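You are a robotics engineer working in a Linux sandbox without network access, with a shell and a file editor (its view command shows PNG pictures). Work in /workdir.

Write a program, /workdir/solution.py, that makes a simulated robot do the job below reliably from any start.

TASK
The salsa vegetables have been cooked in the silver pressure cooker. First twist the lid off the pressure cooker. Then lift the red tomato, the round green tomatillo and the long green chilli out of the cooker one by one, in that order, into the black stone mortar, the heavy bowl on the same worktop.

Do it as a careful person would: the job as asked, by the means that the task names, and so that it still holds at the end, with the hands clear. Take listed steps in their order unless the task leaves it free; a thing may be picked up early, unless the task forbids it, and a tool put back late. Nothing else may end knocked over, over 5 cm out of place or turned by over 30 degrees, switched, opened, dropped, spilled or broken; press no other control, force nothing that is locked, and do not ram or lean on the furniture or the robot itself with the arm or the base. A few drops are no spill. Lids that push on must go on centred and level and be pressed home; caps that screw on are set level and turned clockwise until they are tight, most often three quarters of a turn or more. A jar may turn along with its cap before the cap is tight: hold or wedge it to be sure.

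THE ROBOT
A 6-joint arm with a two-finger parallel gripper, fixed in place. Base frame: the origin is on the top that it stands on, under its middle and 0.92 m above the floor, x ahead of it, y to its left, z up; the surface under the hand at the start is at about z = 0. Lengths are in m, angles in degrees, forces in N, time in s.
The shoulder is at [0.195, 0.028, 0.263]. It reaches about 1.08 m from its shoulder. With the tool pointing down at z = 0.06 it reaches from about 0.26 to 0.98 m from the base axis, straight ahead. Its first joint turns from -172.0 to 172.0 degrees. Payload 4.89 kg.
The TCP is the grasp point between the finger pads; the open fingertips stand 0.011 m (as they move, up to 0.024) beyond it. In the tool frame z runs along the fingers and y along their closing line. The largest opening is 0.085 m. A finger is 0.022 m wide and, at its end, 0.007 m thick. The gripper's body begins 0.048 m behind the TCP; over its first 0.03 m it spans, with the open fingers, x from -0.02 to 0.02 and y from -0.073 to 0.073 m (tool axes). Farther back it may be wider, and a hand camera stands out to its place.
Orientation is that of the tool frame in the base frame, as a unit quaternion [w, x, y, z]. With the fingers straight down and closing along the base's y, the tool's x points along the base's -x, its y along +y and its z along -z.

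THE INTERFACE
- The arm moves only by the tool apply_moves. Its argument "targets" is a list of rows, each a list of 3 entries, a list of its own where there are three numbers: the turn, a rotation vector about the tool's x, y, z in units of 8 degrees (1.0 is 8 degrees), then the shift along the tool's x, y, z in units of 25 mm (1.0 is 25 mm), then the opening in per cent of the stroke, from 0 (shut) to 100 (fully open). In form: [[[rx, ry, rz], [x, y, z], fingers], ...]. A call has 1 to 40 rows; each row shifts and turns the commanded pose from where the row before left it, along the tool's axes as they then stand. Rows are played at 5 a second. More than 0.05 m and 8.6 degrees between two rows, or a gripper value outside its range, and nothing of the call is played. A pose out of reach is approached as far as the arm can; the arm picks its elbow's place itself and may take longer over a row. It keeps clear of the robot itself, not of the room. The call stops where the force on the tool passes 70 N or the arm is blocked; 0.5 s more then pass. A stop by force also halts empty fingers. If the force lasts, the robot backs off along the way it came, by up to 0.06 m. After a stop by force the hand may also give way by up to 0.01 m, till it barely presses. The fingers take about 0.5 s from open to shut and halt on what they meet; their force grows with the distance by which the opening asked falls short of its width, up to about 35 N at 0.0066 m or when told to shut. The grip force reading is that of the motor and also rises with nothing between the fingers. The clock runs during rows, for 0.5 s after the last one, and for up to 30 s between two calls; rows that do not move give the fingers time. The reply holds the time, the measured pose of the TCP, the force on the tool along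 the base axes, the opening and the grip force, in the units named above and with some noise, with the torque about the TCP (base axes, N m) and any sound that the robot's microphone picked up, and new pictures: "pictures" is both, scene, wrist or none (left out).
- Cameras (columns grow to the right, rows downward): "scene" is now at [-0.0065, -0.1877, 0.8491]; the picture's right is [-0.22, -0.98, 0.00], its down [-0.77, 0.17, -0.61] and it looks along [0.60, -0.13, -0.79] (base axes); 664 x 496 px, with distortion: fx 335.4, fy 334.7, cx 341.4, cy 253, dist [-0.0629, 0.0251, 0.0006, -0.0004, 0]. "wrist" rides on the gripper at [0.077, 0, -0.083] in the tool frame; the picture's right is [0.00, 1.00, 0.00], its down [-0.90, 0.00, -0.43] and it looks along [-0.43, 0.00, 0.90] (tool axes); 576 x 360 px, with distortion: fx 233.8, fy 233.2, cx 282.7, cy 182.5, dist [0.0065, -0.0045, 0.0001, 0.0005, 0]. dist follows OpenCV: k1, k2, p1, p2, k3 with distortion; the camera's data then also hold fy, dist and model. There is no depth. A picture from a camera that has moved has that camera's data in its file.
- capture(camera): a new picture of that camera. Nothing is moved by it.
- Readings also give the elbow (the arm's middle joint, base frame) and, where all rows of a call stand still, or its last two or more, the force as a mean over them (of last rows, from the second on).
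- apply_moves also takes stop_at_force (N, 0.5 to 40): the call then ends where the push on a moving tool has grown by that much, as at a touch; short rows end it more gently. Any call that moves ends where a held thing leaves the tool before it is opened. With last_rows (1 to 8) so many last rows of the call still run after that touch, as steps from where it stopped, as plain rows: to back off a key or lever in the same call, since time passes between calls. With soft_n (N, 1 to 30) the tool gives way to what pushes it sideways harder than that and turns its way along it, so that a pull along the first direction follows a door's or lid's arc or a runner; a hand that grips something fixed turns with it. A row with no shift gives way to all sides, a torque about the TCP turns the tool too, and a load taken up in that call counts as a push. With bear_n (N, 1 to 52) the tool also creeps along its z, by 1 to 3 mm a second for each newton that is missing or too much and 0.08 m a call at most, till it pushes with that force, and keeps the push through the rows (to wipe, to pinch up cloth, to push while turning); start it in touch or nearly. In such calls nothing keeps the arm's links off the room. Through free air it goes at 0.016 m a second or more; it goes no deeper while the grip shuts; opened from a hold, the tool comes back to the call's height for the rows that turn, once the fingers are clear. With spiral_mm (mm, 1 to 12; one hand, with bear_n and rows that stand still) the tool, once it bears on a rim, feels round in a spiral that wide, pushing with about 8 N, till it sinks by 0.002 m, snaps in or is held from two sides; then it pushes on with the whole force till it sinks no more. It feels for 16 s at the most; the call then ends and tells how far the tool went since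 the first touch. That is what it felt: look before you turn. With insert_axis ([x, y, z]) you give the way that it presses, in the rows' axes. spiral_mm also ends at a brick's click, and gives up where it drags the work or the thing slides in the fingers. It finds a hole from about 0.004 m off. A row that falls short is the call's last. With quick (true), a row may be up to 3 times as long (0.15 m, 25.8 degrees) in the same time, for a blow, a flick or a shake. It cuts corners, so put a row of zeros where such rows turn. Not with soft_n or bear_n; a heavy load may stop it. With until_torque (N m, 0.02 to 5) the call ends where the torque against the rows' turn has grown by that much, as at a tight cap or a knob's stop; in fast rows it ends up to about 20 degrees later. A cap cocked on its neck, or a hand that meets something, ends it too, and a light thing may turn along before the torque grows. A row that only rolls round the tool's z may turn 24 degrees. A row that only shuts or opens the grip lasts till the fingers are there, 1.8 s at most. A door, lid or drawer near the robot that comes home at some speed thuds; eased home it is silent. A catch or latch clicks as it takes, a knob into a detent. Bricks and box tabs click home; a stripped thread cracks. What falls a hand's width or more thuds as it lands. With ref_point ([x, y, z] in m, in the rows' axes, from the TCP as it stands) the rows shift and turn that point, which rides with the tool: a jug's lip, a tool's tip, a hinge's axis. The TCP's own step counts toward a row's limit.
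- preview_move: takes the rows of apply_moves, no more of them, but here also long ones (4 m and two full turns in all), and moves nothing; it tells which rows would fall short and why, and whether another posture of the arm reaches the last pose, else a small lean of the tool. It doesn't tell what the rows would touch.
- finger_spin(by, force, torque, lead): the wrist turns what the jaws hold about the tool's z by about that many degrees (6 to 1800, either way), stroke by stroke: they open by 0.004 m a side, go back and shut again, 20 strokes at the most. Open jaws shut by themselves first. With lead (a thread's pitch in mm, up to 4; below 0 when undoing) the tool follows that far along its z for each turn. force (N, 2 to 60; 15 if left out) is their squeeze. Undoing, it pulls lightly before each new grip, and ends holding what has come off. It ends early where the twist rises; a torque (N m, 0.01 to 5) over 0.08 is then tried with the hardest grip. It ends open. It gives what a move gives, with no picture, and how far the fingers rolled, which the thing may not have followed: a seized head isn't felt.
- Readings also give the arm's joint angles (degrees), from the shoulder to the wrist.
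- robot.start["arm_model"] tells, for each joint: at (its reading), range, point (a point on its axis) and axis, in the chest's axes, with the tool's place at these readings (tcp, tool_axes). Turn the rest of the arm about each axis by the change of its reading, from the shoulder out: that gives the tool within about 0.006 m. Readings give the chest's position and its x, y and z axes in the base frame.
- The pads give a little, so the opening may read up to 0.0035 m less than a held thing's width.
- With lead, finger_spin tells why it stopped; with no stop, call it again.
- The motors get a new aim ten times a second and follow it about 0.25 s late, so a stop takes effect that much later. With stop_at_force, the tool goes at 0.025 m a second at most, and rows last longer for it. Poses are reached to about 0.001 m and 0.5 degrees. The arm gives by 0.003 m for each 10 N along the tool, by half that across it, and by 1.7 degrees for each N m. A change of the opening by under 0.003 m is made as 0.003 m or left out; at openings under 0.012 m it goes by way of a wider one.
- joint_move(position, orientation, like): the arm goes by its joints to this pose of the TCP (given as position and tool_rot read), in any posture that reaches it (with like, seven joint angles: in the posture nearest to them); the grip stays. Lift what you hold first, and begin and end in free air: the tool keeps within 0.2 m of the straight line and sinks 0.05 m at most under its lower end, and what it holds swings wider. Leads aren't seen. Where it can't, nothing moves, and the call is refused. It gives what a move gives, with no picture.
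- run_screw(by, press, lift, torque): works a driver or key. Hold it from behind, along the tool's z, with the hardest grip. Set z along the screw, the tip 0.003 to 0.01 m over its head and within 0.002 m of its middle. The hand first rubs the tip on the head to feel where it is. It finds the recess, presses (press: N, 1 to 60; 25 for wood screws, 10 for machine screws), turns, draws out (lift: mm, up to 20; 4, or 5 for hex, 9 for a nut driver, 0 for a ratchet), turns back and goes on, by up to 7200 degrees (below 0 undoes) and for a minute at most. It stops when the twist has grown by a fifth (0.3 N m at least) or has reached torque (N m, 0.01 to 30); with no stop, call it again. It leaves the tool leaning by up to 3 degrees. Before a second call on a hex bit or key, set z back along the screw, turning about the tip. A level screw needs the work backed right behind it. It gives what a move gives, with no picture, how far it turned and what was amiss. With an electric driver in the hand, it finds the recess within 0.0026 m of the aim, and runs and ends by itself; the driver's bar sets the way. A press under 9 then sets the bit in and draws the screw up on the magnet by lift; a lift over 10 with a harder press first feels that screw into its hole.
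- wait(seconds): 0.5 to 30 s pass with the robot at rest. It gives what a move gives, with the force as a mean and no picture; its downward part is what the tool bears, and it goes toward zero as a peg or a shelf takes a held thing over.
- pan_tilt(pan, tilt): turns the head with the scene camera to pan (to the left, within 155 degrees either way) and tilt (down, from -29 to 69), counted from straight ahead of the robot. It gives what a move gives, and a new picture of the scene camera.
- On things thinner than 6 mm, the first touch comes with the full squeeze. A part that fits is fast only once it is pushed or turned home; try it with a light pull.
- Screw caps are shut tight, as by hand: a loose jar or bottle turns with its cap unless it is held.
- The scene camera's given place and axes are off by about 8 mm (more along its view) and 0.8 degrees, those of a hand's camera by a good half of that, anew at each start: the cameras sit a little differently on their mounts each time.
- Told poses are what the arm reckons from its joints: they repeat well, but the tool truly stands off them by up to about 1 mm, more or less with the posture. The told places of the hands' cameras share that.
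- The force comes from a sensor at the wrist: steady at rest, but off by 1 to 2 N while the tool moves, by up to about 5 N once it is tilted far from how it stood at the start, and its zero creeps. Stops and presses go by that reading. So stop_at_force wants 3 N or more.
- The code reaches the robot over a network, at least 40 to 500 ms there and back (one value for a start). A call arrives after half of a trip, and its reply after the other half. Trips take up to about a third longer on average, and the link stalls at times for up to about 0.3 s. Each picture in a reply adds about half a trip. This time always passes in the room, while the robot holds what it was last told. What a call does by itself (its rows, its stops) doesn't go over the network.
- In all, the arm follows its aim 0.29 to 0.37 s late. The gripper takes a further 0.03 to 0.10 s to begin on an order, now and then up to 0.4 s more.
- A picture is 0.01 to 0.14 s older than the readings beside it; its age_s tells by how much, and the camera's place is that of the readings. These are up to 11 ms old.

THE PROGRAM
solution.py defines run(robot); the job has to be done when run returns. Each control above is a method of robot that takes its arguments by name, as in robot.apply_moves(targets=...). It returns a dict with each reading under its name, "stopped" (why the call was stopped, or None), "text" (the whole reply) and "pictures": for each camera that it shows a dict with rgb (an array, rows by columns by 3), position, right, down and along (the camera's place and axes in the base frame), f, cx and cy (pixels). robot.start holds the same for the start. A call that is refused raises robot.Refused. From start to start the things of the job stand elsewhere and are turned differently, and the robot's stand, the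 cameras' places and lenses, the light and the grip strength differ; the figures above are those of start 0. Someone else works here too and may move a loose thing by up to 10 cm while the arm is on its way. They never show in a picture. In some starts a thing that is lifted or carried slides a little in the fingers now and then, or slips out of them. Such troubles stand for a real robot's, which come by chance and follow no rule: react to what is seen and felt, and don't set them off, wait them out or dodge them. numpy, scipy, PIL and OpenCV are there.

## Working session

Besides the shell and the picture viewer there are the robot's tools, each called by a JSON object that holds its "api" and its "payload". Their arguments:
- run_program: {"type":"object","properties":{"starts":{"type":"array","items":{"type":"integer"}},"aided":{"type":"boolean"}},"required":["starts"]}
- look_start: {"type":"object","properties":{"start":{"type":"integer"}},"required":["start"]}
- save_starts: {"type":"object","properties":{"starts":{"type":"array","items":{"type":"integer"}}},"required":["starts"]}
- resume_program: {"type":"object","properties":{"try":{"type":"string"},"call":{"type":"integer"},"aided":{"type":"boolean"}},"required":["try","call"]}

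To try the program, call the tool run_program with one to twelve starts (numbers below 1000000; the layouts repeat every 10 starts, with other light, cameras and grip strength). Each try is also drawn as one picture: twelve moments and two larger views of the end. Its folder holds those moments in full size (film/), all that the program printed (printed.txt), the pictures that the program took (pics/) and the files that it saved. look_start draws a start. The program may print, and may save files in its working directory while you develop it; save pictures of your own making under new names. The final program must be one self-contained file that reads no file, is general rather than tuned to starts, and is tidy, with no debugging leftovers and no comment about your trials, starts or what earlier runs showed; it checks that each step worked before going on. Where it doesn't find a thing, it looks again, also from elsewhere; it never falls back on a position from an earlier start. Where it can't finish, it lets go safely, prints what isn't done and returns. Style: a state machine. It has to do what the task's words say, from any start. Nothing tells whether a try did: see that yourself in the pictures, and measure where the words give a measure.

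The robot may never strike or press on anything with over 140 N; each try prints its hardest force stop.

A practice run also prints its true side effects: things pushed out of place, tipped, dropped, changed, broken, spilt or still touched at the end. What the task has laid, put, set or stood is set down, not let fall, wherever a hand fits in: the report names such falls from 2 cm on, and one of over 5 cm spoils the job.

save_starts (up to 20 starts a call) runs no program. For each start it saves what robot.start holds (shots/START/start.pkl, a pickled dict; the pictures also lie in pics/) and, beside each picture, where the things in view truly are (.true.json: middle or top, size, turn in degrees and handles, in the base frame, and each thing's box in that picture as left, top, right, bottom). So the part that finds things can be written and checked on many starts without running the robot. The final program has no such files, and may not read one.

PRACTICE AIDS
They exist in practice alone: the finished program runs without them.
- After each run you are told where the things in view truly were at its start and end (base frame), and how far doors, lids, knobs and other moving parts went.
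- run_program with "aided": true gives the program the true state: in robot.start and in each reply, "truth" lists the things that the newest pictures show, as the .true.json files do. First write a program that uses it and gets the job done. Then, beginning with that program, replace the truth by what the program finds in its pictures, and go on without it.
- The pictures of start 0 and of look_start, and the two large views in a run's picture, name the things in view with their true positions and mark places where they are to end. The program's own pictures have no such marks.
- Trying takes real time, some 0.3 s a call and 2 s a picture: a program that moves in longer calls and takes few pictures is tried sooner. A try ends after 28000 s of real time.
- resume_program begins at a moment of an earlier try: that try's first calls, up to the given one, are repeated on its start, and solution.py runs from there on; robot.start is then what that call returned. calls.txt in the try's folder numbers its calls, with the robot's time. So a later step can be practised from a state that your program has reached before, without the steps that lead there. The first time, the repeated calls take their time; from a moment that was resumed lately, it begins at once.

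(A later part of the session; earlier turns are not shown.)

```bash
cd /workdir; ls; ls runs | tail -20; wc -l src/*; cat mk.sh; cat work/trace.py
```

```text
mk.sh
pics
runs
shots
solution.py
src
start0
work
049_start20
049_start22
049_start23
049_start24
049_start25
049_start26
050_start9
051_start9
052_start9
053_start9
054_start0
054_start1
054_start5
054_start7
055_start11
055_start2
055_start3
055_start4
055_start6
055_start8
  219 src/00_head.py
  151 src/10_arm.py
  138 src/20_eye.py
  252 src/30_find.py
  168 src/40_plan.py
  427 src/50_job.py
 1355 total
#!/bin/sh
cd /workdir
if [ "$1" = final ]; then cat src/*.py > solution.py; else cat src/*.py work/dev.py work/trace.py > solution.py; fi
python -m py_compile solution.py && rm -rf __pycache__

DEBUG=[]
def run(robot):
    import traceback, functools
    r=Spy(robot); job=Job(r)
    for n in 'survey inspect_cooker pinch_handles twist_lid find_lid_room lift_lid lay_lid_down recover_lid fetch search_worktop deliver check_mortar withdraw'.split():
        def wrapit(f,n=n):
            @functools.wraps(f)
            def g():
                r.tag=n; T('>',n,r.last.get('clock'))
                out=f()
                if n=='inspect_cooker' and job.lid_handle is not None: T('   cooker',job.cooker.round(4),'lid %.1f pot %.1f gap %.1f'%(job.lid_handle,job.pot_handle,job.lid_handle-job.pot_handle))
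                if n=='recover_lid': T('   lid',job.lid_pose[0].round(3),np.round(lean_and_yaw(job.lid_pose[1])[0]),round(lean_and_yaw(job.lid_pose[1])[1]),out.__name__)
                if n=='find_lid_room': T('   room',[(p.round(3).tolist(),round(a)) for p,a in job.lid_rooms])
                return out
            return g
        setattr(job,n,wrapit(getattr(job,n)))
    g=globals()
    def spy(name,fmt):
        f=g[name]
        def w(*a):
            o=f(*a); T('   ',name,fmt(o,a)); return o
        g[name]=w
    spy('plan_grasp',lambda o,a:(a[1].kind.name,a[1].centre.round(4).tolist(),round(a[1].angle),o.position.round(4).tolist(),[np.round(x).tolist() for x in lean_and_yaw(o.rot)],o.opening,round(float(clearance(o.position+hand_points(o.opening)@o.rot.T,a[3])),4)))
    spy('plan_set_down',lambda o,a:((o[0]-a[2]).round(3).tolist(),round(lean_and_yaw(o[1])[1]),[x.kind.name for x in a[3]]))
    sd=job.set_down; ff=job.arm.feel
    def feel(*a,**k):
        o=ff(*a,**k); r.show('feel %s'%o); return o
    job.arm.feel=feel
    gg=job.grip_gently
    def grip(*k):
        o=gg(*k); r.show('grip %s'%o); return o
    job.grip_gently=grip
    if 'FAULT' in g: FAULT(job,r)
    try: job.run()
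    finally: r.save(); _pk.dump(job.eye.mount,open('mount.pkl','wb'))
```

```bash
cd /workdir; cat src/00_head.py src/10_arm.py src/20_eye.py
```

```text
"""Twist the lid off the pressure cooker and move the three vegetables into the mortar.

The hand camera is calibrated on the worktop's grain and then measures everything. The lid
sits tighter on the pot than the pot on the worktop, so the fingers first work the lid's
handle against the pot's handle, then bear on the lid's middle and turn it the rest of the way.
Lengths are in metres, angles in degrees and forces in newtons, all in the robot's base frame,
whose z = 0 is the worktop.
"""
from collections import Counter
from dataclasses import dataclass
from itertools import combinations

import cv2
import numpy as np
from scipy import ndimage
from scipy.optimize import least_squares, minimize
from scipy.spatial.transform import Rotation

BASE, UP = np.zeros(3), np.array([0.0, 0.0, 1.0])

# The cooker. A wall is a list of (radius, height) up a vessel's inside, from floor to rim.
POT_WALL = ((0.100, 0.006), (0.100, 0.150))
POT_RADIUS, POT_FLOOR, POT_RIM = 0.105, POT_WALL[0][1], POT_WALL[-1][1]
LID_RADIUS, LID_EDGE = 0.111, 0.160
KNOB_MIDDLE, KNOB_TOP, KNOB_WIDTH = 0.192, 0.206, 0.028
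HANDLE_WIDTH, HANDLE_THICKNESS, HANDLE_END = 0.028, 0.018, 0.25
LID_HANDLE_Z, POT_HANDLE_Z = 0.168, 0.128
LID_WEIGHT, RESTING_KNOB = 6.0, KNOB_TOP - POT_RIM

# Opening it: where the handles are pinched and how far the hand then leans, the TCP's height
# with spread fingers on the dome, the hand's yaw from the lid's handle that keeps the fingers
# off the valve, and the angle between the handles at which the bayonet lets go.
PINCH_RADIUS, PINCH_ROLLS = 0.14, range(22, 53, 2)
ON_DOME_Z, CLEAR_OF_VALVE = 0.188, 30.0
RELEASE_GAP = 36.0

# The mortar.
MORTAR_WALL = ((0.050, 0.044), (0.068, 0.064), (0.078, 0.100))
MORTAR_RADIUS, MORTAR_FLOOR, MORTAR_RIM = 0.100, MORTAR_WALL[0][1], MORTAR_WALL[-1][1]

# The hand: its widest opening, its camera's place in it and how far from the base it gets.
STROKE, CAMERA_AT, REACH = 0.085, np.array([0.077, 0.0, -0.083]), 1.0

# The full squeeze of the strongest jaws, and the squeeze below which the jaws hold nothing.
STRONG_GRIP, SLACK_GRIP = 44.0, 1.3

# Heights of the camera for close and wide views, and of the TCP when empty and when loaded.
CLOSE_VIEW, WIDE_VIEW = 0.45, 0.57
TRAVEL_Z, CARRY_Z = 0.33, 0.26


@dataclass(frozen=True)
class Kind:
    """A vegetable's size, the range of its hue (0 is pure green, 120 pure red) and its grip.

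    `bite` is how far under its width the strongest jaws may be sent without harming it, and
    `firm` is the squeeze that is enough to lift it. With each at its `berth`, beyond and to the
    left of the mortar's middle, all three fit side by side.
    """
    name: str
    length: float
    width: float
    height: float
    hues: tuple
    bite: float
    firm: float
    berth: tuple


VEGETABLES = (Kind("tomato", 0.072, 0.048, 0.046, (92, 130), 0.0042, 2.6, (0.024, 0.0)),
              Kind("tomatillo", 0.046, 0.046, 0.040, (24, 56), 0.0044, 5.0, (-0.022, 0.031)),
              Kind("chilli", 0.078, 0.024, 0.025, (-25, 24), 0.0033, 5.0, (-0.032, -0.020)))


class Setback(Exception):
    """A step did not go as planned; the hand withdraws and looks again."""


class CannotFinish(Exception):
    """There is no safe way to go on."""


# ---------------------------------------------------------------- geometry

def wrap(angle):
    return (angle + 180.0) % 360.0 - 180.0


def heading(angle):
    """Level unit vector(s) at this angle from the base's x."""
    a = np.radians(angle)
    return np.stack([np.cos(a), np.sin(a), np.zeros_like(a)], axis=-1)


def bearing(vector):
    return float(np.degrees(np.arctan2(vector[1], vector[0])))


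def level(point, z=0.0):
    return np.array([point[0], point[1], z])


def apart(points, centre):
    """Distance(s) as seen from above."""
    return np.linalg.norm(points[..., :2] - centre[:2], axis=-1)


def turn(rotvec):
    return Rotation.from_rotvec(rotvec, degrees=True).as_matrix()


def hand_down(yaw, pitch=0.0, roll=0.0):
    """Fingers down with the camera behind them as seen along `yaw`.

    `pitch` leans the wrist forwards along `yaw` and `roll` leans it to the left.
    """
    upright = turn(yaw * UP) @ np.diag([-1.0, 1.0, -1.0])
    return upright @ turn([0.0, pitch, 0.0]) @ turn([roll, 0.0, 0.0])


def lean_and_yaw(rot):
    """Split an orientation into a lean (rotation vector) and the yaw of an upright hand."""
    axis = np.cross(-UP, rot[:, 2])
    angle = np.degrees(np.arctan2(np.linalg.norm(axis), -rot[2, 2]))
    lean = axis / max(np.linalg.norm(axis), 1e-9) * angle
    return lean, bearing(-(turn(-lean) @ rot)[:, 0])


def corners(lower, upper):
    """The eight corners of a solid between two rectangles, each (x0, x1, y0, y1, z)."""
    return np.array([[x, y, z] for x0, x1, y0, y1, z in (lower, upper)
                     for x in (x0, x1) for y in (y0, y1)])


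def box(x0, x1, half_y, z0, z1):
    return corners((x0, x1, -half_y, half_y, z0), (x0, x1, -half_y, half_y, z1))


def fingertip_reach(opening):
    """How far the fingertips stand beyond the TCP: the linkage swings them on an arc."""
    return 0.024 - 0.057 * (0.9954 - np.sqrt(1.0 - (opening / 0.114 - 0.096) ** 2))


def finger_parts(opening):
    """Both fingers with their linkage and the palm, as convex parts in the tool frame."""
    half, tip = opening / 2, fingertip_reach(opening)
    elbow_z = np.interp(opening, [0.0, STROKE], [-0.062, -0.090])
    finger = [
        corners((-0.011, 0.011, half, half + 0.007, tip),
                (-0.011, 0.011, half, half + 0.008, tip - 0.007)),
        corners((-0.011, 0.011, half, half + 0.0135, tip - 0.007),
                (-0.011, 0.011, half, half + 0.0135, tip - 0.038)),
        corners((-0.015, 0.015, half, half + 0.015, tip - 0.038),
                (-0.015, 0.015, half, half + 0.032, tip - 0.045)),
        corners((-0.009, 0.009, half + 0.018, half + 0.032, tip - 0.045),
                (-0.009, 0.009, 0.055, 0.071, elbow_z)),
        corners((-0.018, 0.018, half, half + 0.014, tip - 0.042),
                (-0.020, 0.020, 0.006, 0.020, -0.085)),
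    ]
    palm = corners((-0.012, 0.012, -0.020, 0.020, -0.048), (-0.020, 0.020, -0.044, 0.044, -0.090))
    return finger + [part * [1, -1, 1] for part in finger] + [palm]


def hand_points(opening):
    """Points along the edges of the whole hand, with its body and camera, in the tool frame."""
    parts = finger_parts(opening) + [box(0.0, 0.099, 0.014, -0.082, -0.120),
                                     box(-0.055, 0.0, 0.020, -0.087, -0.124),
                                     box(-0.030, 0.030, 0.035, -0.090, -0.160)]
    edges = [(i, i | bit) for i in range(8) for bit in (1, 2, 4) if not i & bit]
    points = [np.linspace(part[i], part[j], 4) for part in parts for i, j in edges]
    return np.unique(np.vstack(points).round(4), axis=0)


# An obstacle is a function that gives the distance of points from it, below zero inside it.

def vessel(centre, wall):
    """A round vessel as met from within."""
    def gap(points):
        r, z = apart(points, centre), points[..., 2]
        sides = [((r0 - r) * (z1 - z0) + (z - z0) * (r1 - r0)) / np.hypot(r1 - r0, z1 - z0)
                 for (r0, z0), (r1, z1) in zip(wall, wall[1:])]
        return np.maximum(np.min(sides, axis=0), z - wall[-1][1])
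    return gap


def drum(centre, radius, top):
    return lambda points: np.maximum(apart(points, centre) - radius, points[..., 2] - top)


def rod(middle, angle, length, radius):
    """A level bar with round ends."""
    def gap(points):
        offset, half = points - middle, max(length / 2 - radius, 0.0)
        along = np.clip(offset @ heading(angle), -half, half)
        return np.linalg.norm(offset - along[..., None] * heading(angle), axis=-1) - radius
    return gap


def handle(root, angle):
    return rod(root + HANDLE_END / 2 * heading(angle), angle, HANDLE_END + 0.01, HANDLE_WIDTH / 2)


def clearance(points, obstacles):
    """The least distance of each set of points from any obstacle."""
    return np.min([gap(points).min(axis=-1) for gap in obstacles], axis=0)


@dataclass
class Piece:
    """A vegetable as it lies: its middle and the direction of its length."""
    kind: Kind
    centre: np.ndarray
    angle: float

    @property
    def obstacle(self):
        return rod(self.centre, self.angle, self.kind.length, self.kind.width / 2)


# ---------------------------------------------------------------- the arm

class Kinematics:
    """Joint angles for a pose, from the robot's own description of its arm."""

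    def __init__(self, start):
        model = start["arm_model"]
        chest, axes = np.array(start["chest position"]), np.array(start["chest axes"]).T
        self.used = [i for i, axis in enumerate(model["axis"]) if np.linalg.norm(axis) > 0.5]
        self.home = np.array(model["at"])[self.used]
        self.range = np.array(model["range"])[self.used]
        self.points = np.array(model["point"])[self.used] @ axes.T + chest
        self.axes = np.array(model["axis"])[self.used] @ axes.T
        self.tcp = axes @ model["tcp"] + chest
        self.tool = axes @ np.array(model["tool_axes"]).T

    def forward(self, joints):
        rot, shift, lines = np.eye(3), np.zeros(3), []
        steps = turn(self.axes * (joints - self.home)[:, None])
        for point, axis, step in zip(self.points, self.axes, steps):
            lines.append((rot @ point + shift, rot @ axis))
            rot, shift = rot @ step, shift + rot @ (point - step @ point)
        tcp = rot @ self.tcp + shift
        points, axes = np.array(lines).transpose(1, 0, 2)
        return tcp, rot @ self.tool, np.hstack([np.cross(axes, tcp - points), axes]).T

    def solve(self, position, rot):
        """Joint angles in the arm's starting posture, or None if a joint would near its end."""
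        joints = self.home.copy()
        joints[0] += wrap(bearing(position - self.points[0]) - bearing(self.tcp - self.points[0]))
        joints[-1] += wrap(joints[0] - self.home[0]
                           - lean_and_yaw(rot)[1] + lean_and_yaw(self.tool)[1])
        for _ in range(40):
            tcp, tool, jacobian = self.forward(joints)
            error = np.r_[position - tcp, Rotation.from_matrix(rot @ tool.T).as_rotvec()]
            if np.abs(error).max() < 3e-4:
                joints[-1] = wrap(joints[-1])
                margin = np.array([5, 5, 12, 5, 5, 3])
                inside = (joints > self.range[:, 0] + margin) & (joints < self.range[:, 1] - margin)
                return joints if inside.all() else None
            step = np.linalg.solve(jacobian.T @ jacobian + 1e-5 * np.eye(6), jacobian.T @ error)
            joints += np.degrees(step) / max(1.0, np.abs(step).max() / 0.3)
        return None


class Arm:
    """Absolute moves on top of the robot's relative rows."""

    def __init__(self, robot):
        self.robot = robot
        self.kinematics = Kinematics(robot.start)
        self.reading = robot.start
        self.aim = self.position, self.rot
        self.grip = 100.0

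    @property
    def position(self):
        return np.array(self.reading["position"], float)

    @property
    def rot(self):
        w, x, y, z = self.reading["tool_rot"]
        return Rotation.from_quat([x, y, z, w]).as_matrix()

    @property
    def force(self):
        return np.array(self.reading["ft_force"], float)

    @property
    def width(self):
        return float(self.reading["width"])

    @property
    def squeeze(self):
        return float(self.reading["grip_force"])

    def reaches(self, position, rot):
        return self.kinematics.solve(position, rot) is not None

    def follow(self, poses, pressing=False, **options):
        """Play poses as rows. Returns why the robot stopped early, or None.

        The rows count from the commanded pose, which is kept in `aim`. It is taken from the
        readings again wherever the two part, unless the hand is knowingly pressing on something.
        """
        for first in range(0, len(poses), 40):
            rows, (position, rot) = [], self.aim
            for goal, goal_rot in poses[first:first + 40]:
                spin = Rotation.from_matrix(rot.T @ goal_rot).as_rotvec(degrees=True)
                rows.append([(spin / 8.0).tolist(), (rot.T @ (goal - position) / 0.025).tolist(),
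                             self.grip])
                position, rot = goal, goal_rot
            self.reading = self.robot.apply_moves(targets=rows, **options)
            stopped = self.reading["stopped"]
            askew = np.degrees(Rotation.from_matrix(rot.T @ self.rot).magnitude())
            astray = np.linalg.norm(position - self.position) > 0.002 or askew > 1.0
            if stopped or (astray and not pressing):
                position, rot = self.position, self.rot
            self.aim = position, rot
            if stopped:
                return stopped
        return None

    def line(self, goal, goal_rot=None, step=0.03, spin=7.5):
        """Poses along a straight line, turning the way round that the last joint allows."""
        position, rot = self.aim
        goal = np.array(goal, float)
        goal_rot = rot if goal_rot is None else goal_rot
        (lean, yaw), (goal_lean, goal_yaw) = lean_and_yaw(rot), lean_and_yaw(goal_rot)
        swing = wrap(goal_yaw - yaw)
        joints = self.kinematics.solve(goal, goal_rot) if abs(swing) > 3.0 else None
        if joints is not None:
            change = joints - np.array(self.reading["joint angles"])[self.kinematics.used]
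            swing += 360.0 * round((change[0] - change[-1] - swing) / 360.0)
        count = int(np.ceil(max(np.linalg.norm(goal - position) / step, 1.0,
                                (abs(swing) + np.linalg.norm(goal_lean - lean)) / spin)))
        return [(position + (goal - position) * k,
                 turn(lean + (goal_lean - lean) * k) @ hand_down(yaw + swing * k))
                for k in np.arange(1, count + 1) / count]

    def move(self, goal, goal_rot=None, step=0.03, spin=7.5):
        """Go through free air and check the arrival."""
        goal_rot = self.aim[1] if goal_rot is None else goal_rot
        for _ in range(3):
            poses = self.line(goal, goal_rot, step, spin)
            stopped = self.follow(poses + poses[-1:])
            if stopped and "left the tool" not in stopped:
                raise Setback("the hand was stopped on its way")
            if not stopped and np.linalg.norm(self.aim[0] - goal) < 1e-6:
                return
        if np.linalg.norm(self.position - goal) > 0.005:
            raise Setback("the hand did not get where it was sent")

    def feel(self, goal, force, step=0.003):
        """Go slowly towards `goal`; True if something was touched on the way."""
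        return self.follow(self.line(goal, step=step), stop_at_force=force) is not None

    def rise(self, z, step=0.03):
        if self.aim[0][2] < z - 0.002:
            self.move(level(self.aim[0], z), step=step)

    def set_fingers(self, opening, rows=2, pressing=False):
        self.grip = float(np.clip(100.0 * opening / STROKE, 0.0, 100.0))
        self.follow([self.aim] * rows, pressing=pressing)

    def rest(self):
        """The force on the tool, as a mean while it stands still."""
        self.reading = self.robot.wait(seconds=0.5)
        return self.force


# ---------------------------------------------------------------- the hand camera

class Picture:
    """One picture of the hand camera, seen through the calibrated mount."""

    def __init__(self, data, arm, mount):
        self.rgb = np.ascontiguousarray(data["rgb"])
        self.told_at = np.array(data["position"], float)
        self.told_axes = np.array([data["right"], data["down"], data["along"]], float).T
        self.matrix = np.array([[data["f"], 0.0, data["cx"]],
                                [0.0, data.get("fy", data["f"]), data["cy"]], [0.0, 0.0, 1.0]])
        self.dist = np.array(data.get("dist", np.zeros(5)), float)
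        self.hand = [arm.position + part @ arm.rot.T
                     for part in finger_parts(min(arm.width, STROKE))]
        self.colour = np.log(cv2.GaussianBlur(self.rgb.astype(np.float32), (0, 0), 0.7) + 6.0)
        self.grey = self.colour.mean(axis=2)
        self.set_mount(mount)

    def camera(self, mount):
        return (self.told_at + self.told_axes @ mount[:3],
                self.told_axes @ Rotation.from_rotvec(mount[3:]).as_matrix())

    def set_mount(self, mount):
        self.at, self.axes = self.camera(mount)
        self.clear = np.ones(self.grey.shape, np.float32)
        for part in self.hand:
            self.hide(part)

    def hide(self, solid, margin=3):
        """From now on, disregard what a convex solid covers and so many pixels round it."""
        outline = cv2.convexHull(self.project(solid).round().astype(np.int32))
        cv2.fillConvexPoly(self.clear, outline, 0.0)
        cv2.polylines(self.clear, [outline], True, 0.0, 2 * margin)

    def project(self, points):
        local = (points - self.at) @ self.axes
        depth = np.maximum(local[..., 2], 1e-3)
        x, y = np.clip(local[..., 0] / depth, -2, 2), np.clip(local[..., 1] / depth, -2, 2)
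        k1, k2, p1, p2, k3 = self.dist
        r2 = x * x + y * y
        scale = 1.0 + r2 * (k1 + r2 * (k2 + r2 * k3))
        bent = np.stack([x * scale + 2 * p1 * x * y + p2 * (r2 + 2 * x * x),
                         y * scale + 2 * p2 * x * y + p1 * (r2 + 2 * y * y)], axis=-1)
        return bent * self.matrix.diagonal()[:2] + self.matrix[:2, 2]

    def rays(self, pixels):
        """Directions in the camera's own axes."""
        flat = cv2.undistortPoints(np.asarray(pixels, float).reshape(-1, 1, 2),
                                   self.matrix, self.dist).reshape(-1, 2)
        return np.c_[flat, np.ones(len(flat))]

    def sample(self, image, points):
        """The image's values at a 2-D array of points in space; NaN where they are not seen."""
        pixels = self.project(points).astype(np.float32)
        values = cv2.remap(image, pixels, None, cv2.INTER_LINEAR)
        values[cv2.remap(self.clear, pixels, None, cv2.INTER_LINEAR) < 0.99] = np.nan
        return values

    def ring_colour(self, centre, z, inner, outer):
        """The median logarithms of red, green and blue over a level ring."""
        spokes = heading(np.arange(0.0, 360.0, 6.0))[:, None]
        points = centre + z * UP + spokes * np.linspace(inner, outer, 8)[:, None]
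        values = self.sample(self.colour, points).reshape(-1, 3)
        values = values[np.isfinite(values[:, 0])]
        return np.median(values, axis=0) if len(values) > 60 else np.full(3, np.nan)


def hit_level(origin, directions, z):
    return origin + directions * ((z - origin[2]) / directions[..., 2])[..., None]


def calibrate(pictures):
    """The camera's true mount, from the worktop's grain as seen in several pictures.

    Returns a shift and a rotation vector in one array, or None with too few matches.
    """
    sift = cv2.SIFT_create(2000, contrastThreshold=0.015, enable_precise_upscale=True)
    features = []
    for picture in pictures:
        keys, descriptors = sift.detectAndCompute(cv2.cvtColor(picture.rgb, cv2.COLOR_RGB2GRAY),
                                                  picture.clear.astype(np.uint8))
        if len(keys) > 50:
            features.append((picture, picture.rays([k.pt for k in keys]), descriptors))

    def misfit(mount, first, rays, second, other_rays):
        (at, axes), (other_at, other_axes) = first.camera(mount), second.camera(mount)
        local = (hit_level(at, rays @ axes.T, 0.0) - other_at) @ other_axes
        return (local[:, :2] / local[:, 2:] - other_rays[:, :2]) * second.matrix[0, 0]

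    pairs = []
    for (first, rays, marks), (second, other_rays, other_marks) in combinations(features, 2):
        found = cv2.BFMatcher().knnMatch(marks, other_marks, k=2)
        match = np.array([(a.queryIdx, a.trainIdx) for a, b in found
                          if a.distance < 0.8 * b.distance], int).reshape(-1, 2)
        a, b = rays[match[:, 0]], other_rays[match[:, 1]]
        near = np.linalg.norm(misfit(np.zeros(6), first, a, second, b), axis=1) < 30.0
        if near.sum() >= 30:
            flat = cv2.findHomography(a[near, :2], b[near, :2], cv2.RANSAC, 0.004)[1].ravel() > 0
            if flat.sum() >= 30:
                pairs.append((first, a[near][flat], second, b[near][flat]))
    if len(pairs) < 3:
        return None
    expected = np.array([0.02] * 3 + [0.03] * 3)
    fit = least_squares(
        lambda m: np.concatenate([misfit(m, *pair).ravel() for pair in pairs] + [m / expected]),
        np.zeros(6), loss="soft_l1", f_scale=0.5, x_scale=0.01)
    return fit.x if np.median(np.abs(fit.fun)) < 0.6 else None


class Eye:
    """Carries the hand camera to its viewpoints."""

    def __init__(self, robot, arm):
        self.robot, self.arm = robot, arm
        self.mount = np.zeros(6)

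    def picture(self):
        data = self.robot.capture(camera="wrist")["pictures"]["wrist"]
        return Picture(data, self.arm, self.mount)

    def look(self, target, height, yaw, aslant=0.0):
        """A picture with `target` clear of the fingers.

        The camera stands `aslant` behind the target as seen along `yaw`, or as near as it reaches.
        """
        self.arm.rise(TRAVEL_Z)
        self.arm.grip = 100.0
        for back in np.arange(aslant, 0.31, 0.03):
            pitch = 12.0 - np.degrees(np.arctan2(back, height - 0.1))
            for facing, away in ((yaw, yaw), (bearing(target), bearing(target))):
                rot = hand_down(facing, pitch)
                position = level(target, height) - back * heading(away) - rot @ CAMERA_AT
                if self.arm.reaches(position, rot):
                    self.arm.move(position, rot)
                    return self.picture()
        raise Setback("a viewpoint is out of reach")
```

```bash
cd /workdir; cat src/30_find.py src/40_plan.py
```

```text
# ---------------------------------------------------------------- finding things

class Grid:
    """A square of level sample points; axis 0 runs along x and axis 1 along y."""

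    def __init__(self, centre, half, step):
        self.step = step
        ticks = np.arange(-round(half / step), round(half / step) + 1) * step
        self.flat = np.stack(np.meshgrid(centre[0] + ticks, centre[1] + ticks, [0.0],
                                         indexing="ij"), axis=-1)[:, :, 0]

    def at(self, z):
        return self.flat + z * UP

    def margin(self, mask):
        """A function that tells how far inside the `mask` points lie, below zero outside it."""
        mask = np.pad(mask, 1)
        cells = ndimage.distance_transform_edt(mask) - ndimage.distance_transform_edt(~mask)

        def read(points):
            index = np.moveaxis((points - self.flat[0, 0])[..., :2] / self.step + 1.0, -1, 0)
            return ndimage.map_coordinates(cells, index, order=0, mode="nearest") * self.step
        return read


def mean_seen(values, axis=None, least=1):
    """The mean without the NaNs; NaN where fewer than `least` values are left."""
    count = np.isfinite(values).sum(axis=axis)
    return np.where(count >= least, np.nansum(values, axis=axis) / np.maximum(count, 1), np.nan)


def hue_and_depth(colour):
    """The hue and the depth of colours given as logarithms of red, green and blue."""
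    red, green, blue = np.moveaxis(colour, -1, 0)
    warm, leafy = (red - blue) * np.sqrt(0.75), green - (red + blue) / 2
    return np.degrees(np.arctan2(warm, leafy)), np.hypot(warm, leafy)


def colourless(colour):
    """Whether a colour could be a grey, whatever the cast of the light and the camera."""
    return hue_and_depth(colour)[1] < 0.65


def edge_field(colour, stretch=1.0):
    """Edges as complex numbers: at most 1 in size, at twice the angle of the colour's slope."""
    along_rows, along_columns = np.gradient(colour, axis=(0, 1))
    edges = np.nan_to_num(((along_rows + 1j * along_columns) ** 2).sum(axis=2)) * stretch ** 2
    return edges / (np.abs(edges) + 0.05 ** 2)


def circle_score(picture, grid, radius, z):
    """For each grid point, how well the edges round it follow a level circle (at most 1).

    Edges along the circle count for it and edges across it against, so that grain cancels out.
    """
    cells_per_pixel = (picture.at[2] - z) / picture.matrix[0, 0] / grid.step
    edges = edge_field(picture.sample(picture.colour, grid.at(z)), cells_per_pixel)
    size = int((radius + 0.007) / grid.step) + 1
    x, y = np.mgrid[-size:size + 1, -size:size + 1] * grid.step
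    ring = np.exp(-0.5 * ((np.hypot(x, y) - radius) / 0.002) ** 2)
    ring = ring / ring.sum() * np.exp(2j * np.arctan2(y, x))
    return sum(cv2.filter2D(part(edges), -1, part(ring), borderType=cv2.BORDER_CONSTANT)
               for part in (np.real, np.imag))


def find_circle(picture, radius, z, least, looks_right, others):
    """The centre of the clearest level circle that `looks_right` and is none of the `others`."""
    coarse = Grid(picture.at, 0.55, 0.0025)
    score = circle_score(picture, coarse, radius, z)
    peaks = ((score == ndimage.maximum_filter(score, 25)) & (score > least)
             & (apart(coarse.flat, BASE) < REACH))
    for other in others:
        if other is not None:
            peaks &= apart(coarse.flat, other) > 0.16
    for guess in coarse.flat[peaks][np.argsort(-score[peaks])]:
        if looks_right(guess):
            fine = Grid(guess, radius + 0.015, 0.001)
            near = apart(fine.flat, guess) < 0.006
            return fine.flat[near][np.argmax(circle_score(picture, fine, radius, z)[near])]
    return None


def find_lid(picture, mortar):
    """The lid where it sits on the pot: a colourless disc with a dark knob in its middle."""
    def looks_right(centre):
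        knob = picture.ring_colour(centre, KNOB_TOP - 0.008, 0.0, 0.009)
        dome = picture.ring_colour(centre, LID_EDGE + 0.015, 0.035, 0.090)
        return dome.mean() - knob.mean() > 0.45 and colourless(dome)
    return find_circle(picture, LID_RADIUS, LID_EDGE, 0.3, looks_right, [mortar])


def find_open_pot(picture, mortar):
    """The thin rim of the open pot, round a mostly colourless inside."""
    def looks_right(centre):
        return colourless(picture.ring_colour(centre, POT_RIM, 0.03, 0.09))
    return find_circle(picture, POT_RADIUS - 0.0025, POT_RIM, 0.5, looks_right, [mortar])


def find_cooker(picture, mortar):
    pot = find_open_pot(picture, mortar)
    return find_lid(picture, mortar) if pot is None else pot


def stone_colour(picture, mortar):
    return picture.ring_colour(mortar, MORTAR_RIM, 0.070, 0.096)


def find_mortar(picture, cooker, least=0.45):
    """A colourless disc that is darker than the worktop round it and is not the cooker."""
    def looks_right(centre):
        stone = stone_colour(picture, centre)
        around = picture.ring_colour(centre, MORTAR_RIM, 0.115, 0.170)
        return 0.1 < around.mean() - stone.mean() < 0.9 and colourless(stone)
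    return find_circle(picture, MORTAR_RADIUS, MORTAR_RIM - 0.005, least, looks_right,
                       [cooker, find_open_pot(picture, None)])


def find_handle(pictures, centre, angles, first, last, lean=np.zeros(3)):
    """The angle and the contrast of the darkest bar that points away from `centre`."""
    def strip(picture, offsets):
        points = (heading(angles)[:, None, None] * np.arange(first, last, 0.003)[:, None, None]
                  + heading(angles + 90.0)[:, None, None] * offsets[:, None]) @ turn(lean).T
        values = picture.sample(picture.grey, centre + points.reshape(len(angles), -1, 3))
        return mean_seen(values, axis=1, least=values.shape[1] // 6)

    beside = HANDLE_WIDTH / 2 + np.array([0.002, 0.004, 0.006, 0.008])
    upon = np.linspace(-0.45, 0.45, 11) * HANDLE_WIDTH
    contrast = np.mean([np.nan_to_num(strip(picture, np.r_[-beside, beside]) - strip(picture, upon))
                        for picture in pictures], axis=0)
    return float(angles[np.argmax(contrast)]), float(contrast.max())


def find_handles(picture, centre):
    """The directions of the lid's handle and of the pot's, which may be hidden under it."""
    upper, lower = level(centre, LID_HANDLE_Z), level(centre, POT_HANDLE_Z)
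    rough, contrast = find_handle([picture], upper, np.arange(-180.0, 180.0), 0.068, 0.107)
    if contrast < 0.4:
        raise Setback("the lid's handle is not to be seen")
    lid, _ = find_handle([picture], upper, rough + np.arange(-4.0, 4.0, 0.2), 0.068, 0.24)
    bar = box(0.06, HANDLE_END, HANDLE_WIDTH / 2, -HANDLE_THICKNESS / 2, HANDLE_THICKNESS / 2)
    picture.hide(upper + bar @ turn(lid * UP).T, margin=1)
    pot, contrast = find_handle([picture], lower, lid - np.arange(0.0, 80.0, 0.2), 0.14, 0.24)
    return lid, pot if contrast > 0.5 else lid


def dark_spots(pictures, near, count):
    """The places in space round `near` at which all pictures best show a dark, knob-sized spot."""
    grid = Grid(near, 0.28, 0.004)
    space = np.array([grid.at(z) for z in np.arange(0.035, 0.21, 0.004)])
    darkness = np.inf
    for picture in pictures:
        spots = (ndimage.gaussian_filter(picture.grey, 14.0)
                 - ndimage.gaussian_filter(picture.grey, 4.0))
        darkness = np.minimum(darkness, np.nan_to_num([picture.sample(spots, s) for s in space]))
    peaks = darkness == ndimage.maximum_filter(darkness, 9)
    return space[peaks][np.argsort(-darkness[peaks])[:count]]


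def find_fallen_lid(pictures, near):
    """The top of the knob and the hand's orientation over it, however the lid lies face up.

    Each dark spot is tried as the knob, with the rim at every lean. The lid is where the rim
    follows edges, the knob stands on a bright dome and a dark handle points away from it.
    """
    def rings(knob, leans, radius, z):
        ring = radius * heading(np.arange(0.0, 360.0, 6.0)) + (z - KNOB_MIDDLE) * UP
        return knob + ring @ turn(leans).transpose(0, 2, 1)

    def rim_score(knob, leans):
        rims, along = rings(knob, leans, LID_RADIUS, LID_EDGE - 0.003), []
        for picture, edges in zip(pictures, fields):
            course = np.angle(np.gradient(picture.project(rims), axis=1) @ [1j, 1.0])
            along.append(-(picture.sample(edges, rims) @ [1.0, 1j] * np.exp(-2j * course)).real)
        return np.nan_to_num(along).mean(axis=(0, 2))

    def dome_contrast(picture, knob, lean):
        dome, top = (np.nan_to_num(picture.sample(picture.grey, rings(knob, lean[None], *ring)))
                     for ring in ((0.045, LID_EDGE + 0.015), (0.008, KNOB_MIDDLE)))
        return np.clip(np.percentile(dome, 20) - np.median(top), -0.5, 0.8)

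    fields = [ndimage.gaussian_filter(edge_field(picture.colour), 1.2) for picture in pictures]
    fields = [np.dstack([edges.real, edges.imag]).astype(np.float32) for edges in fields]
    leans = Grid(np.zeros(3), 80.0, 4.0).flat.reshape(-1, 3)
    leans = leans[np.linalg.norm(leans, axis=1) < 82.0]
    best, pose = 1.25, None
    for spot in dark_spots(pictures, near, 20):
        guess = np.r_[1000.0 * spot, leans[np.argmax(rim_score(spot, leans)), :2]]
        fit = minimize(lambda x: -rim_score(x[:3] / 1000.0, level(x[3:])[None])[0], guess,
                       method="Nelder-Mead",
                       options={"initial_simplex": guess + 3.0 * np.eye(6, 5, -1), "xatol": 0.3})
        knob, lean = fit.x[:3] / 1000.0, level(fit.x[3:])
        axis = turn(lean) @ UP
        angle, bar = find_handle(pictures, knob + (LID_HANDLE_Z - KNOB_MIDDLE) * axis,
                                 np.arange(-180.0, 180.0, 2.0), 0.068, 0.18, lean)
        dome = np.mean([dome_contrast(picture, knob, lean) for picture in pictures])
        score = bar + dome - fit.fun
        if DEBUG: DEBUG.append(tuple(np.round([score,-fit.fun,bar,dome,len(DEBUG)-1,*np.round(fit.x)],2).tolist()))
        if score > best:
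            best = score
            pose = knob + (KNOB_TOP - KNOB_MIDDLE) * axis, turn(lean) @ hand_down(angle)
    return pose


def find_pieces(picture, white, centre, radius, floor):
    """The vegetables on a round patch at the height `floor`, as a dict by their kind."""
    grid = Grid(centre, radius, 0.001 if radius < 0.15 else 0.002)
    pieces = {}
    for kind in VEGETABLES:
        points = grid.at(floor + kind.height / 2)
        hue, depth = hue_and_depth(np.nan_to_num(picture.sample(picture.colour, points) - white))
        mask = ((hue > kind.hues[0]) & (hue < kind.hues[1]) & (depth > 0.25)
                & (apart(hit_level(picture.at, points - picture.at, floor), centre) < radius))
        mask = ndimage.binary_fill_holes(mask)
        brush = cv2.getStructuringElement(cv2.MORPH_ELLIPSE,
                                          (int(0.2 * kind.width / grid.step) * 2 + 1,) * 2)
        labels, count = ndimage.label(ndimage.binary_opening(mask, brush))
        least_misfit = 0.45
        for label in range(1, count + 1):
            blob = points[labels == label]
            spread, axes = np.linalg.eigh(np.cov(blob[:, :2].T))
            misfit = np.abs(np.log(4.0 * np.sqrt(spread) / [kind.width, kind.length])).max()
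            if misfit < least_misfit:
                least_misfit, angle, middle = misfit, bearing(axes[:, 1]), blob.mean(axis=0)
                along = (blob - middle) @ heading(angle)
                middle += (along.min() + along.max()) / 2 * heading(angle)
                pieces[kind] = Piece(kind, middle, angle)
    return pieces


def bare_worktop(grid, picture, others):
    """Where `picture` shows the worktop's colour, and the same grain as one of the `others`."""
    def smooth(values, size):
        return ndimage.gaussian_filter(values, size / grid.step)

    def grain(source):
        grey = source.sample(source.grey, grid.flat)
        seen = np.isfinite(grey)
        grey = np.where(seen, grey, mean_seen(grey))
        return (smooth(grey, 0.003) - smooth(grey, 0.010)) * seen

    own = grain(picture)
    alike = np.zeros(own.shape, bool)
    for other in map(grain, others):
        energy = (smooth(own * own, 0.012) + 2e-4) * (smooth(other * other, 0.012) + 2e-4)
        alike |= smooth(own * other, 0.012) > 0.55 * np.sqrt(energy)
    if not alike.any():
        return alike
    colour = picture.sample(picture.colour, grid.flat)
    tint = hue_and_depth(colour - np.nanmedian(colour[alike], axis=0))[1]
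    return alike & (smooth(np.nan_to_num(tint, nan=1.0), 0.004) < 0.35)


# ---------------------------------------------------------------- planning

LEANS = np.array([(pitch, roll) for pitch in range(-40, 41, 5) for roll in range(-24, 25, 3)])
LEANED_HANDS = np.array([hand_down(0.0, pitch, roll) for pitch, roll in LEANS])


@dataclass
class Grasp:
    position: np.ndarray
    rot: np.ndarray
    opening: float
    span: float


@dataclass
class Load:
    """A vegetable in the fingers: how far beyond the TCP its middle is, and how it is turned."""
    kind: Kind
    depth: float
    by_ends: bool

    @property
    def spine(self):
        """Points along its axis in the tool frame."""
        axis = heading(90.0 * self.by_ends) * (self.kind.length - self.kind.width)
        return self.depth * UP + np.outer([-0.5, 0.0, 0.5], axis)

    @property
    def outline(self):
        half = self.kind.width / 2
        return (self.spine[:, None] + box(-half, half, half, -half, half) * 0.8).reshape(-1, 3)

    def tcp_height(self, floor):
        return floor + self.kind.height / 2 + self.depth


def plan_grasp(arm, piece, floor, obstacles, blocked):
    """The grasp that best combines room for the hand, a deep hold and little lean.

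    Poses like those in which the hand was `blocked` before are avoided.
    """
    kind, options = piece.kind, []
    if kind.length == kind.width:
        ways = [(skew, kind.width, 0.0) for skew in range(0, 180, 15)]
    else:
        ways = [(skew, kind.width + 0.00025 * abs(skew), 0.0001 * abs(skew))
                for skew in (-30, -15, 0, 15, 30)]
        if kind.length + 0.012 < STROKE:
            ways.append((90, kind.length, 0.002))
    for skew, span, drawback in ways:
        opening = min(1.15 * span + 0.010, STROKE)
        points, closed = (hand_points(width) @ LEANED_HANDS.transpose(0, 2, 1)
                          for width in (opening, span - kind.bite))
        lowest = piece.centre[2] + np.hstack([points, closed])[..., 2].min(axis=1)
        back = np.maximum((floor + 0.0005 - lowest) / -LEANED_HANDS[:, 2, 2],
                          fingertip_reach(span) - 0.014)
        shallow = np.maximum(0.010 - (fingertip_reach(span) - back), 0.0)
        for yaw in (piece.angle + skew, piece.angle + skew + 180.0):
            spin = turn(yaw * UP)
            rots = spin @ LEANED_HANDS
            positions = piece.centre - back[:, None] * rots[:, :, 2]
            room = clearance(positions[:, None] + points @ spin.T, obstacles)
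            merit = (np.minimum(room, 0.007) - 0.5 * shallow - drawback
                     - 0.00005 * np.abs(LEANS).sum(axis=1))
            for position, rot in blocked:
                angle = Rotation.from_matrix(rot.T @ rots).magnitude()
                merit -= 0.006 * np.exp(-(angle / 0.4) ** 2) * (apart(positions, position) < 0.03)
            options += [(merit[i], Grasp(positions[i], rots[i], opening, span))
                        for i in np.flatnonzero(room > -0.004)]
    options.sort(key=lambda option: -option[0])
    for _, grasp in options[:600]:
        if all(arm.reaches(level(grasp.position, z), grasp.rot)
               for z in (grasp.position[2], CARRY_Z)):
            return grasp
    raise Setback(f"there is no room to grip the {kind.name}")


def plan_set_down(arm, load, mortar, others, blocked):
    """The pose nearest to the load's berth in which it gets low into the mortar untouched.

    Tall things may stand beyond the mortar, so the hand may jut out over the rim only on the
    robot's side. Spots where it was `blocked` before are avoided.
    """
    away = bearing(mortar)

    def beyond(points):
        return np.maximum(MORTAR_WALL[-1][0] + 0.004 - apart(points, mortar),
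                          (mortar - points) @ heading(away) - 0.02)

    obstacles = [vessel(mortar, MORTAR_WALL), beyond] + [other.obstacle for other in others]
    spots = Grid(mortar, 0.048, 0.005).flat
    spots = spots[apart(spots, mortar) < 0.048]
    berth = mortar + turn(away * UP) @ level(load.kind.berth)
    dislike = apart(spots, berth) + sum(0.1 * (apart(spots, spot) < 0.015) for spot, _ in blocked)
    hand = hand_points(min(arm.width + 0.010, STROKE))
    rots = [rot for rot in map(hand_down, away + np.arange(-80.0, 81.0, 10.0))
            if all(arm.reaches(level(mortar, z), rot) for z in (MORTAR_FLOOR, CARRY_Z))]
    if not rots:
        raise Setback("the mortar is out of reach")
    least, pose = np.inf, None
    for height in np.arange(0.003, 0.05, 0.005):
        for rot in rots:
            hopeful = dislike + height < least
            tcps = spots[hopeful, None] + (load.tcp_height(MORTAR_FLOOR) + height) * UP
            room = np.minimum(clearance(tcps + load.spine @ rot.T, obstacles) - load.kind.width / 2,
                              clearance(tcps + hand @ rot.T, obstacles))
            cost = dislike[hopeful] + height + np.interp(room, [-0.1, 0.0, 0.004], [2, 0.004, 0])
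            if cost.min(initial=np.inf) < least:
                least, pose = cost.min(), (tcps[np.argmin(cost), 0], rot)
    return pose


def plan_lid_rooms(arm, grid, bare, passable, cooker, direction):
    """Up to three places for the lid, as (place, handle direction), nearby and roomy ones first.

    The lid must land on `bare` worktop and cross only what is `passable` on its way.
    """
    def margin(inside, spots, angle):
        bar = spots[:, None] + np.outer(np.linspace(LID_RADIUS, HANDLE_END, 6), heading(angle))
        return np.minimum(inside(spots) - LID_RADIUS, inside(bar).min(axis=1) - HANDLE_WIDTH / 2)

    landing, crossing = grid.margin(bare), grid.margin(passable)
    spots = grid.flat[::4, ::4].reshape(-1, 3)
    spots = spots[(landing(spots) > LID_RADIUS)
                  & (apart(spots, cooker) > POT_RADIUS + LID_RADIUS + 0.05)]
    options, rooms = [], []
    for swing in range(-90, 91, 15):
        spare = np.min([margin(landing, spots, direction + swing)]
                       + [margin(crossing, cooker + k * (spots - cooker), direction + k * swing)
                          for k in np.arange(0.2, 1.0, 0.1)], axis=0)
        cost = apart(spots, cooker) + 0.001 * abs(swing) - 3.0 * np.minimum(spare, 0.06)
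        options += [(cost[i], spots[i], direction + swing) for i in np.flatnonzero(spare > 0.025)]
    for _, spot, angle in sorted(options, key=lambda option: option[0]):
        if (len(rooms) < 3 and all(apart(spot, other) > 0.07 for other, _ in rooms)
                and all(arm.reaches(level(spot, z), hand_down(angle)) for z in (0.04, TRAVEL_Z))):
            rooms.append((spot, angle))
    return rooms


def plan_route(grid, bare, start, goal):
    """Two corners that keep a load over bare worktop in case it falls, and this side of `goal`."""
    def cost(first, last):
        points = np.linspace(*np.broadcast_arrays(first, last), 24)
        risk = np.clip(1.0 - inside(points) / 0.06, 0.0, 1.0) + (apart(points, BASE) < 0.32)
        return np.linalg.norm(last - first, axis=-1) * (0.1 + risk.mean(axis=0))

    inside = grid.margin(bare)
    spots = grid.flat[::10, ::10].reshape(-1, 3)
    spots = spots[(inside(spots) > 0.03) & (apart(spots, BASE) < apart(goal, BASE) - 0.2)]
    if len(spots) == 0:
        return []
    total = cost(start, spots)[:, None] + cost(spots[:, None], spots) + cost(spots, goal)
    return spots[list(np.unravel_index(np.argmin(total), total.shape))]


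def pinch_pose(cooker, pot_handle, gap, roll, back=0.0):
    """The hand astride both handles, which stand `gap` apart, and leaning by `roll`."""
    angle = pot_handle + 0.6 * gap
    rot = hand_down(angle, roll=roll)
    between = cooker + PINCH_RADIUS * heading(angle) + (LID_HANDLE_Z + POT_HANDLE_Z) / 2 * UP
    return between + (0.003 - back) * rot[:, 2], rot


def pinched_gap(roll):
    """The angle between the handles once leaning jaws have lined them up along the fingers."""
    return np.degrees((LID_HANDLE_Z - POT_HANDLE_Z) * np.tan(np.radians(roll)) / PINCH_RADIUS)
```

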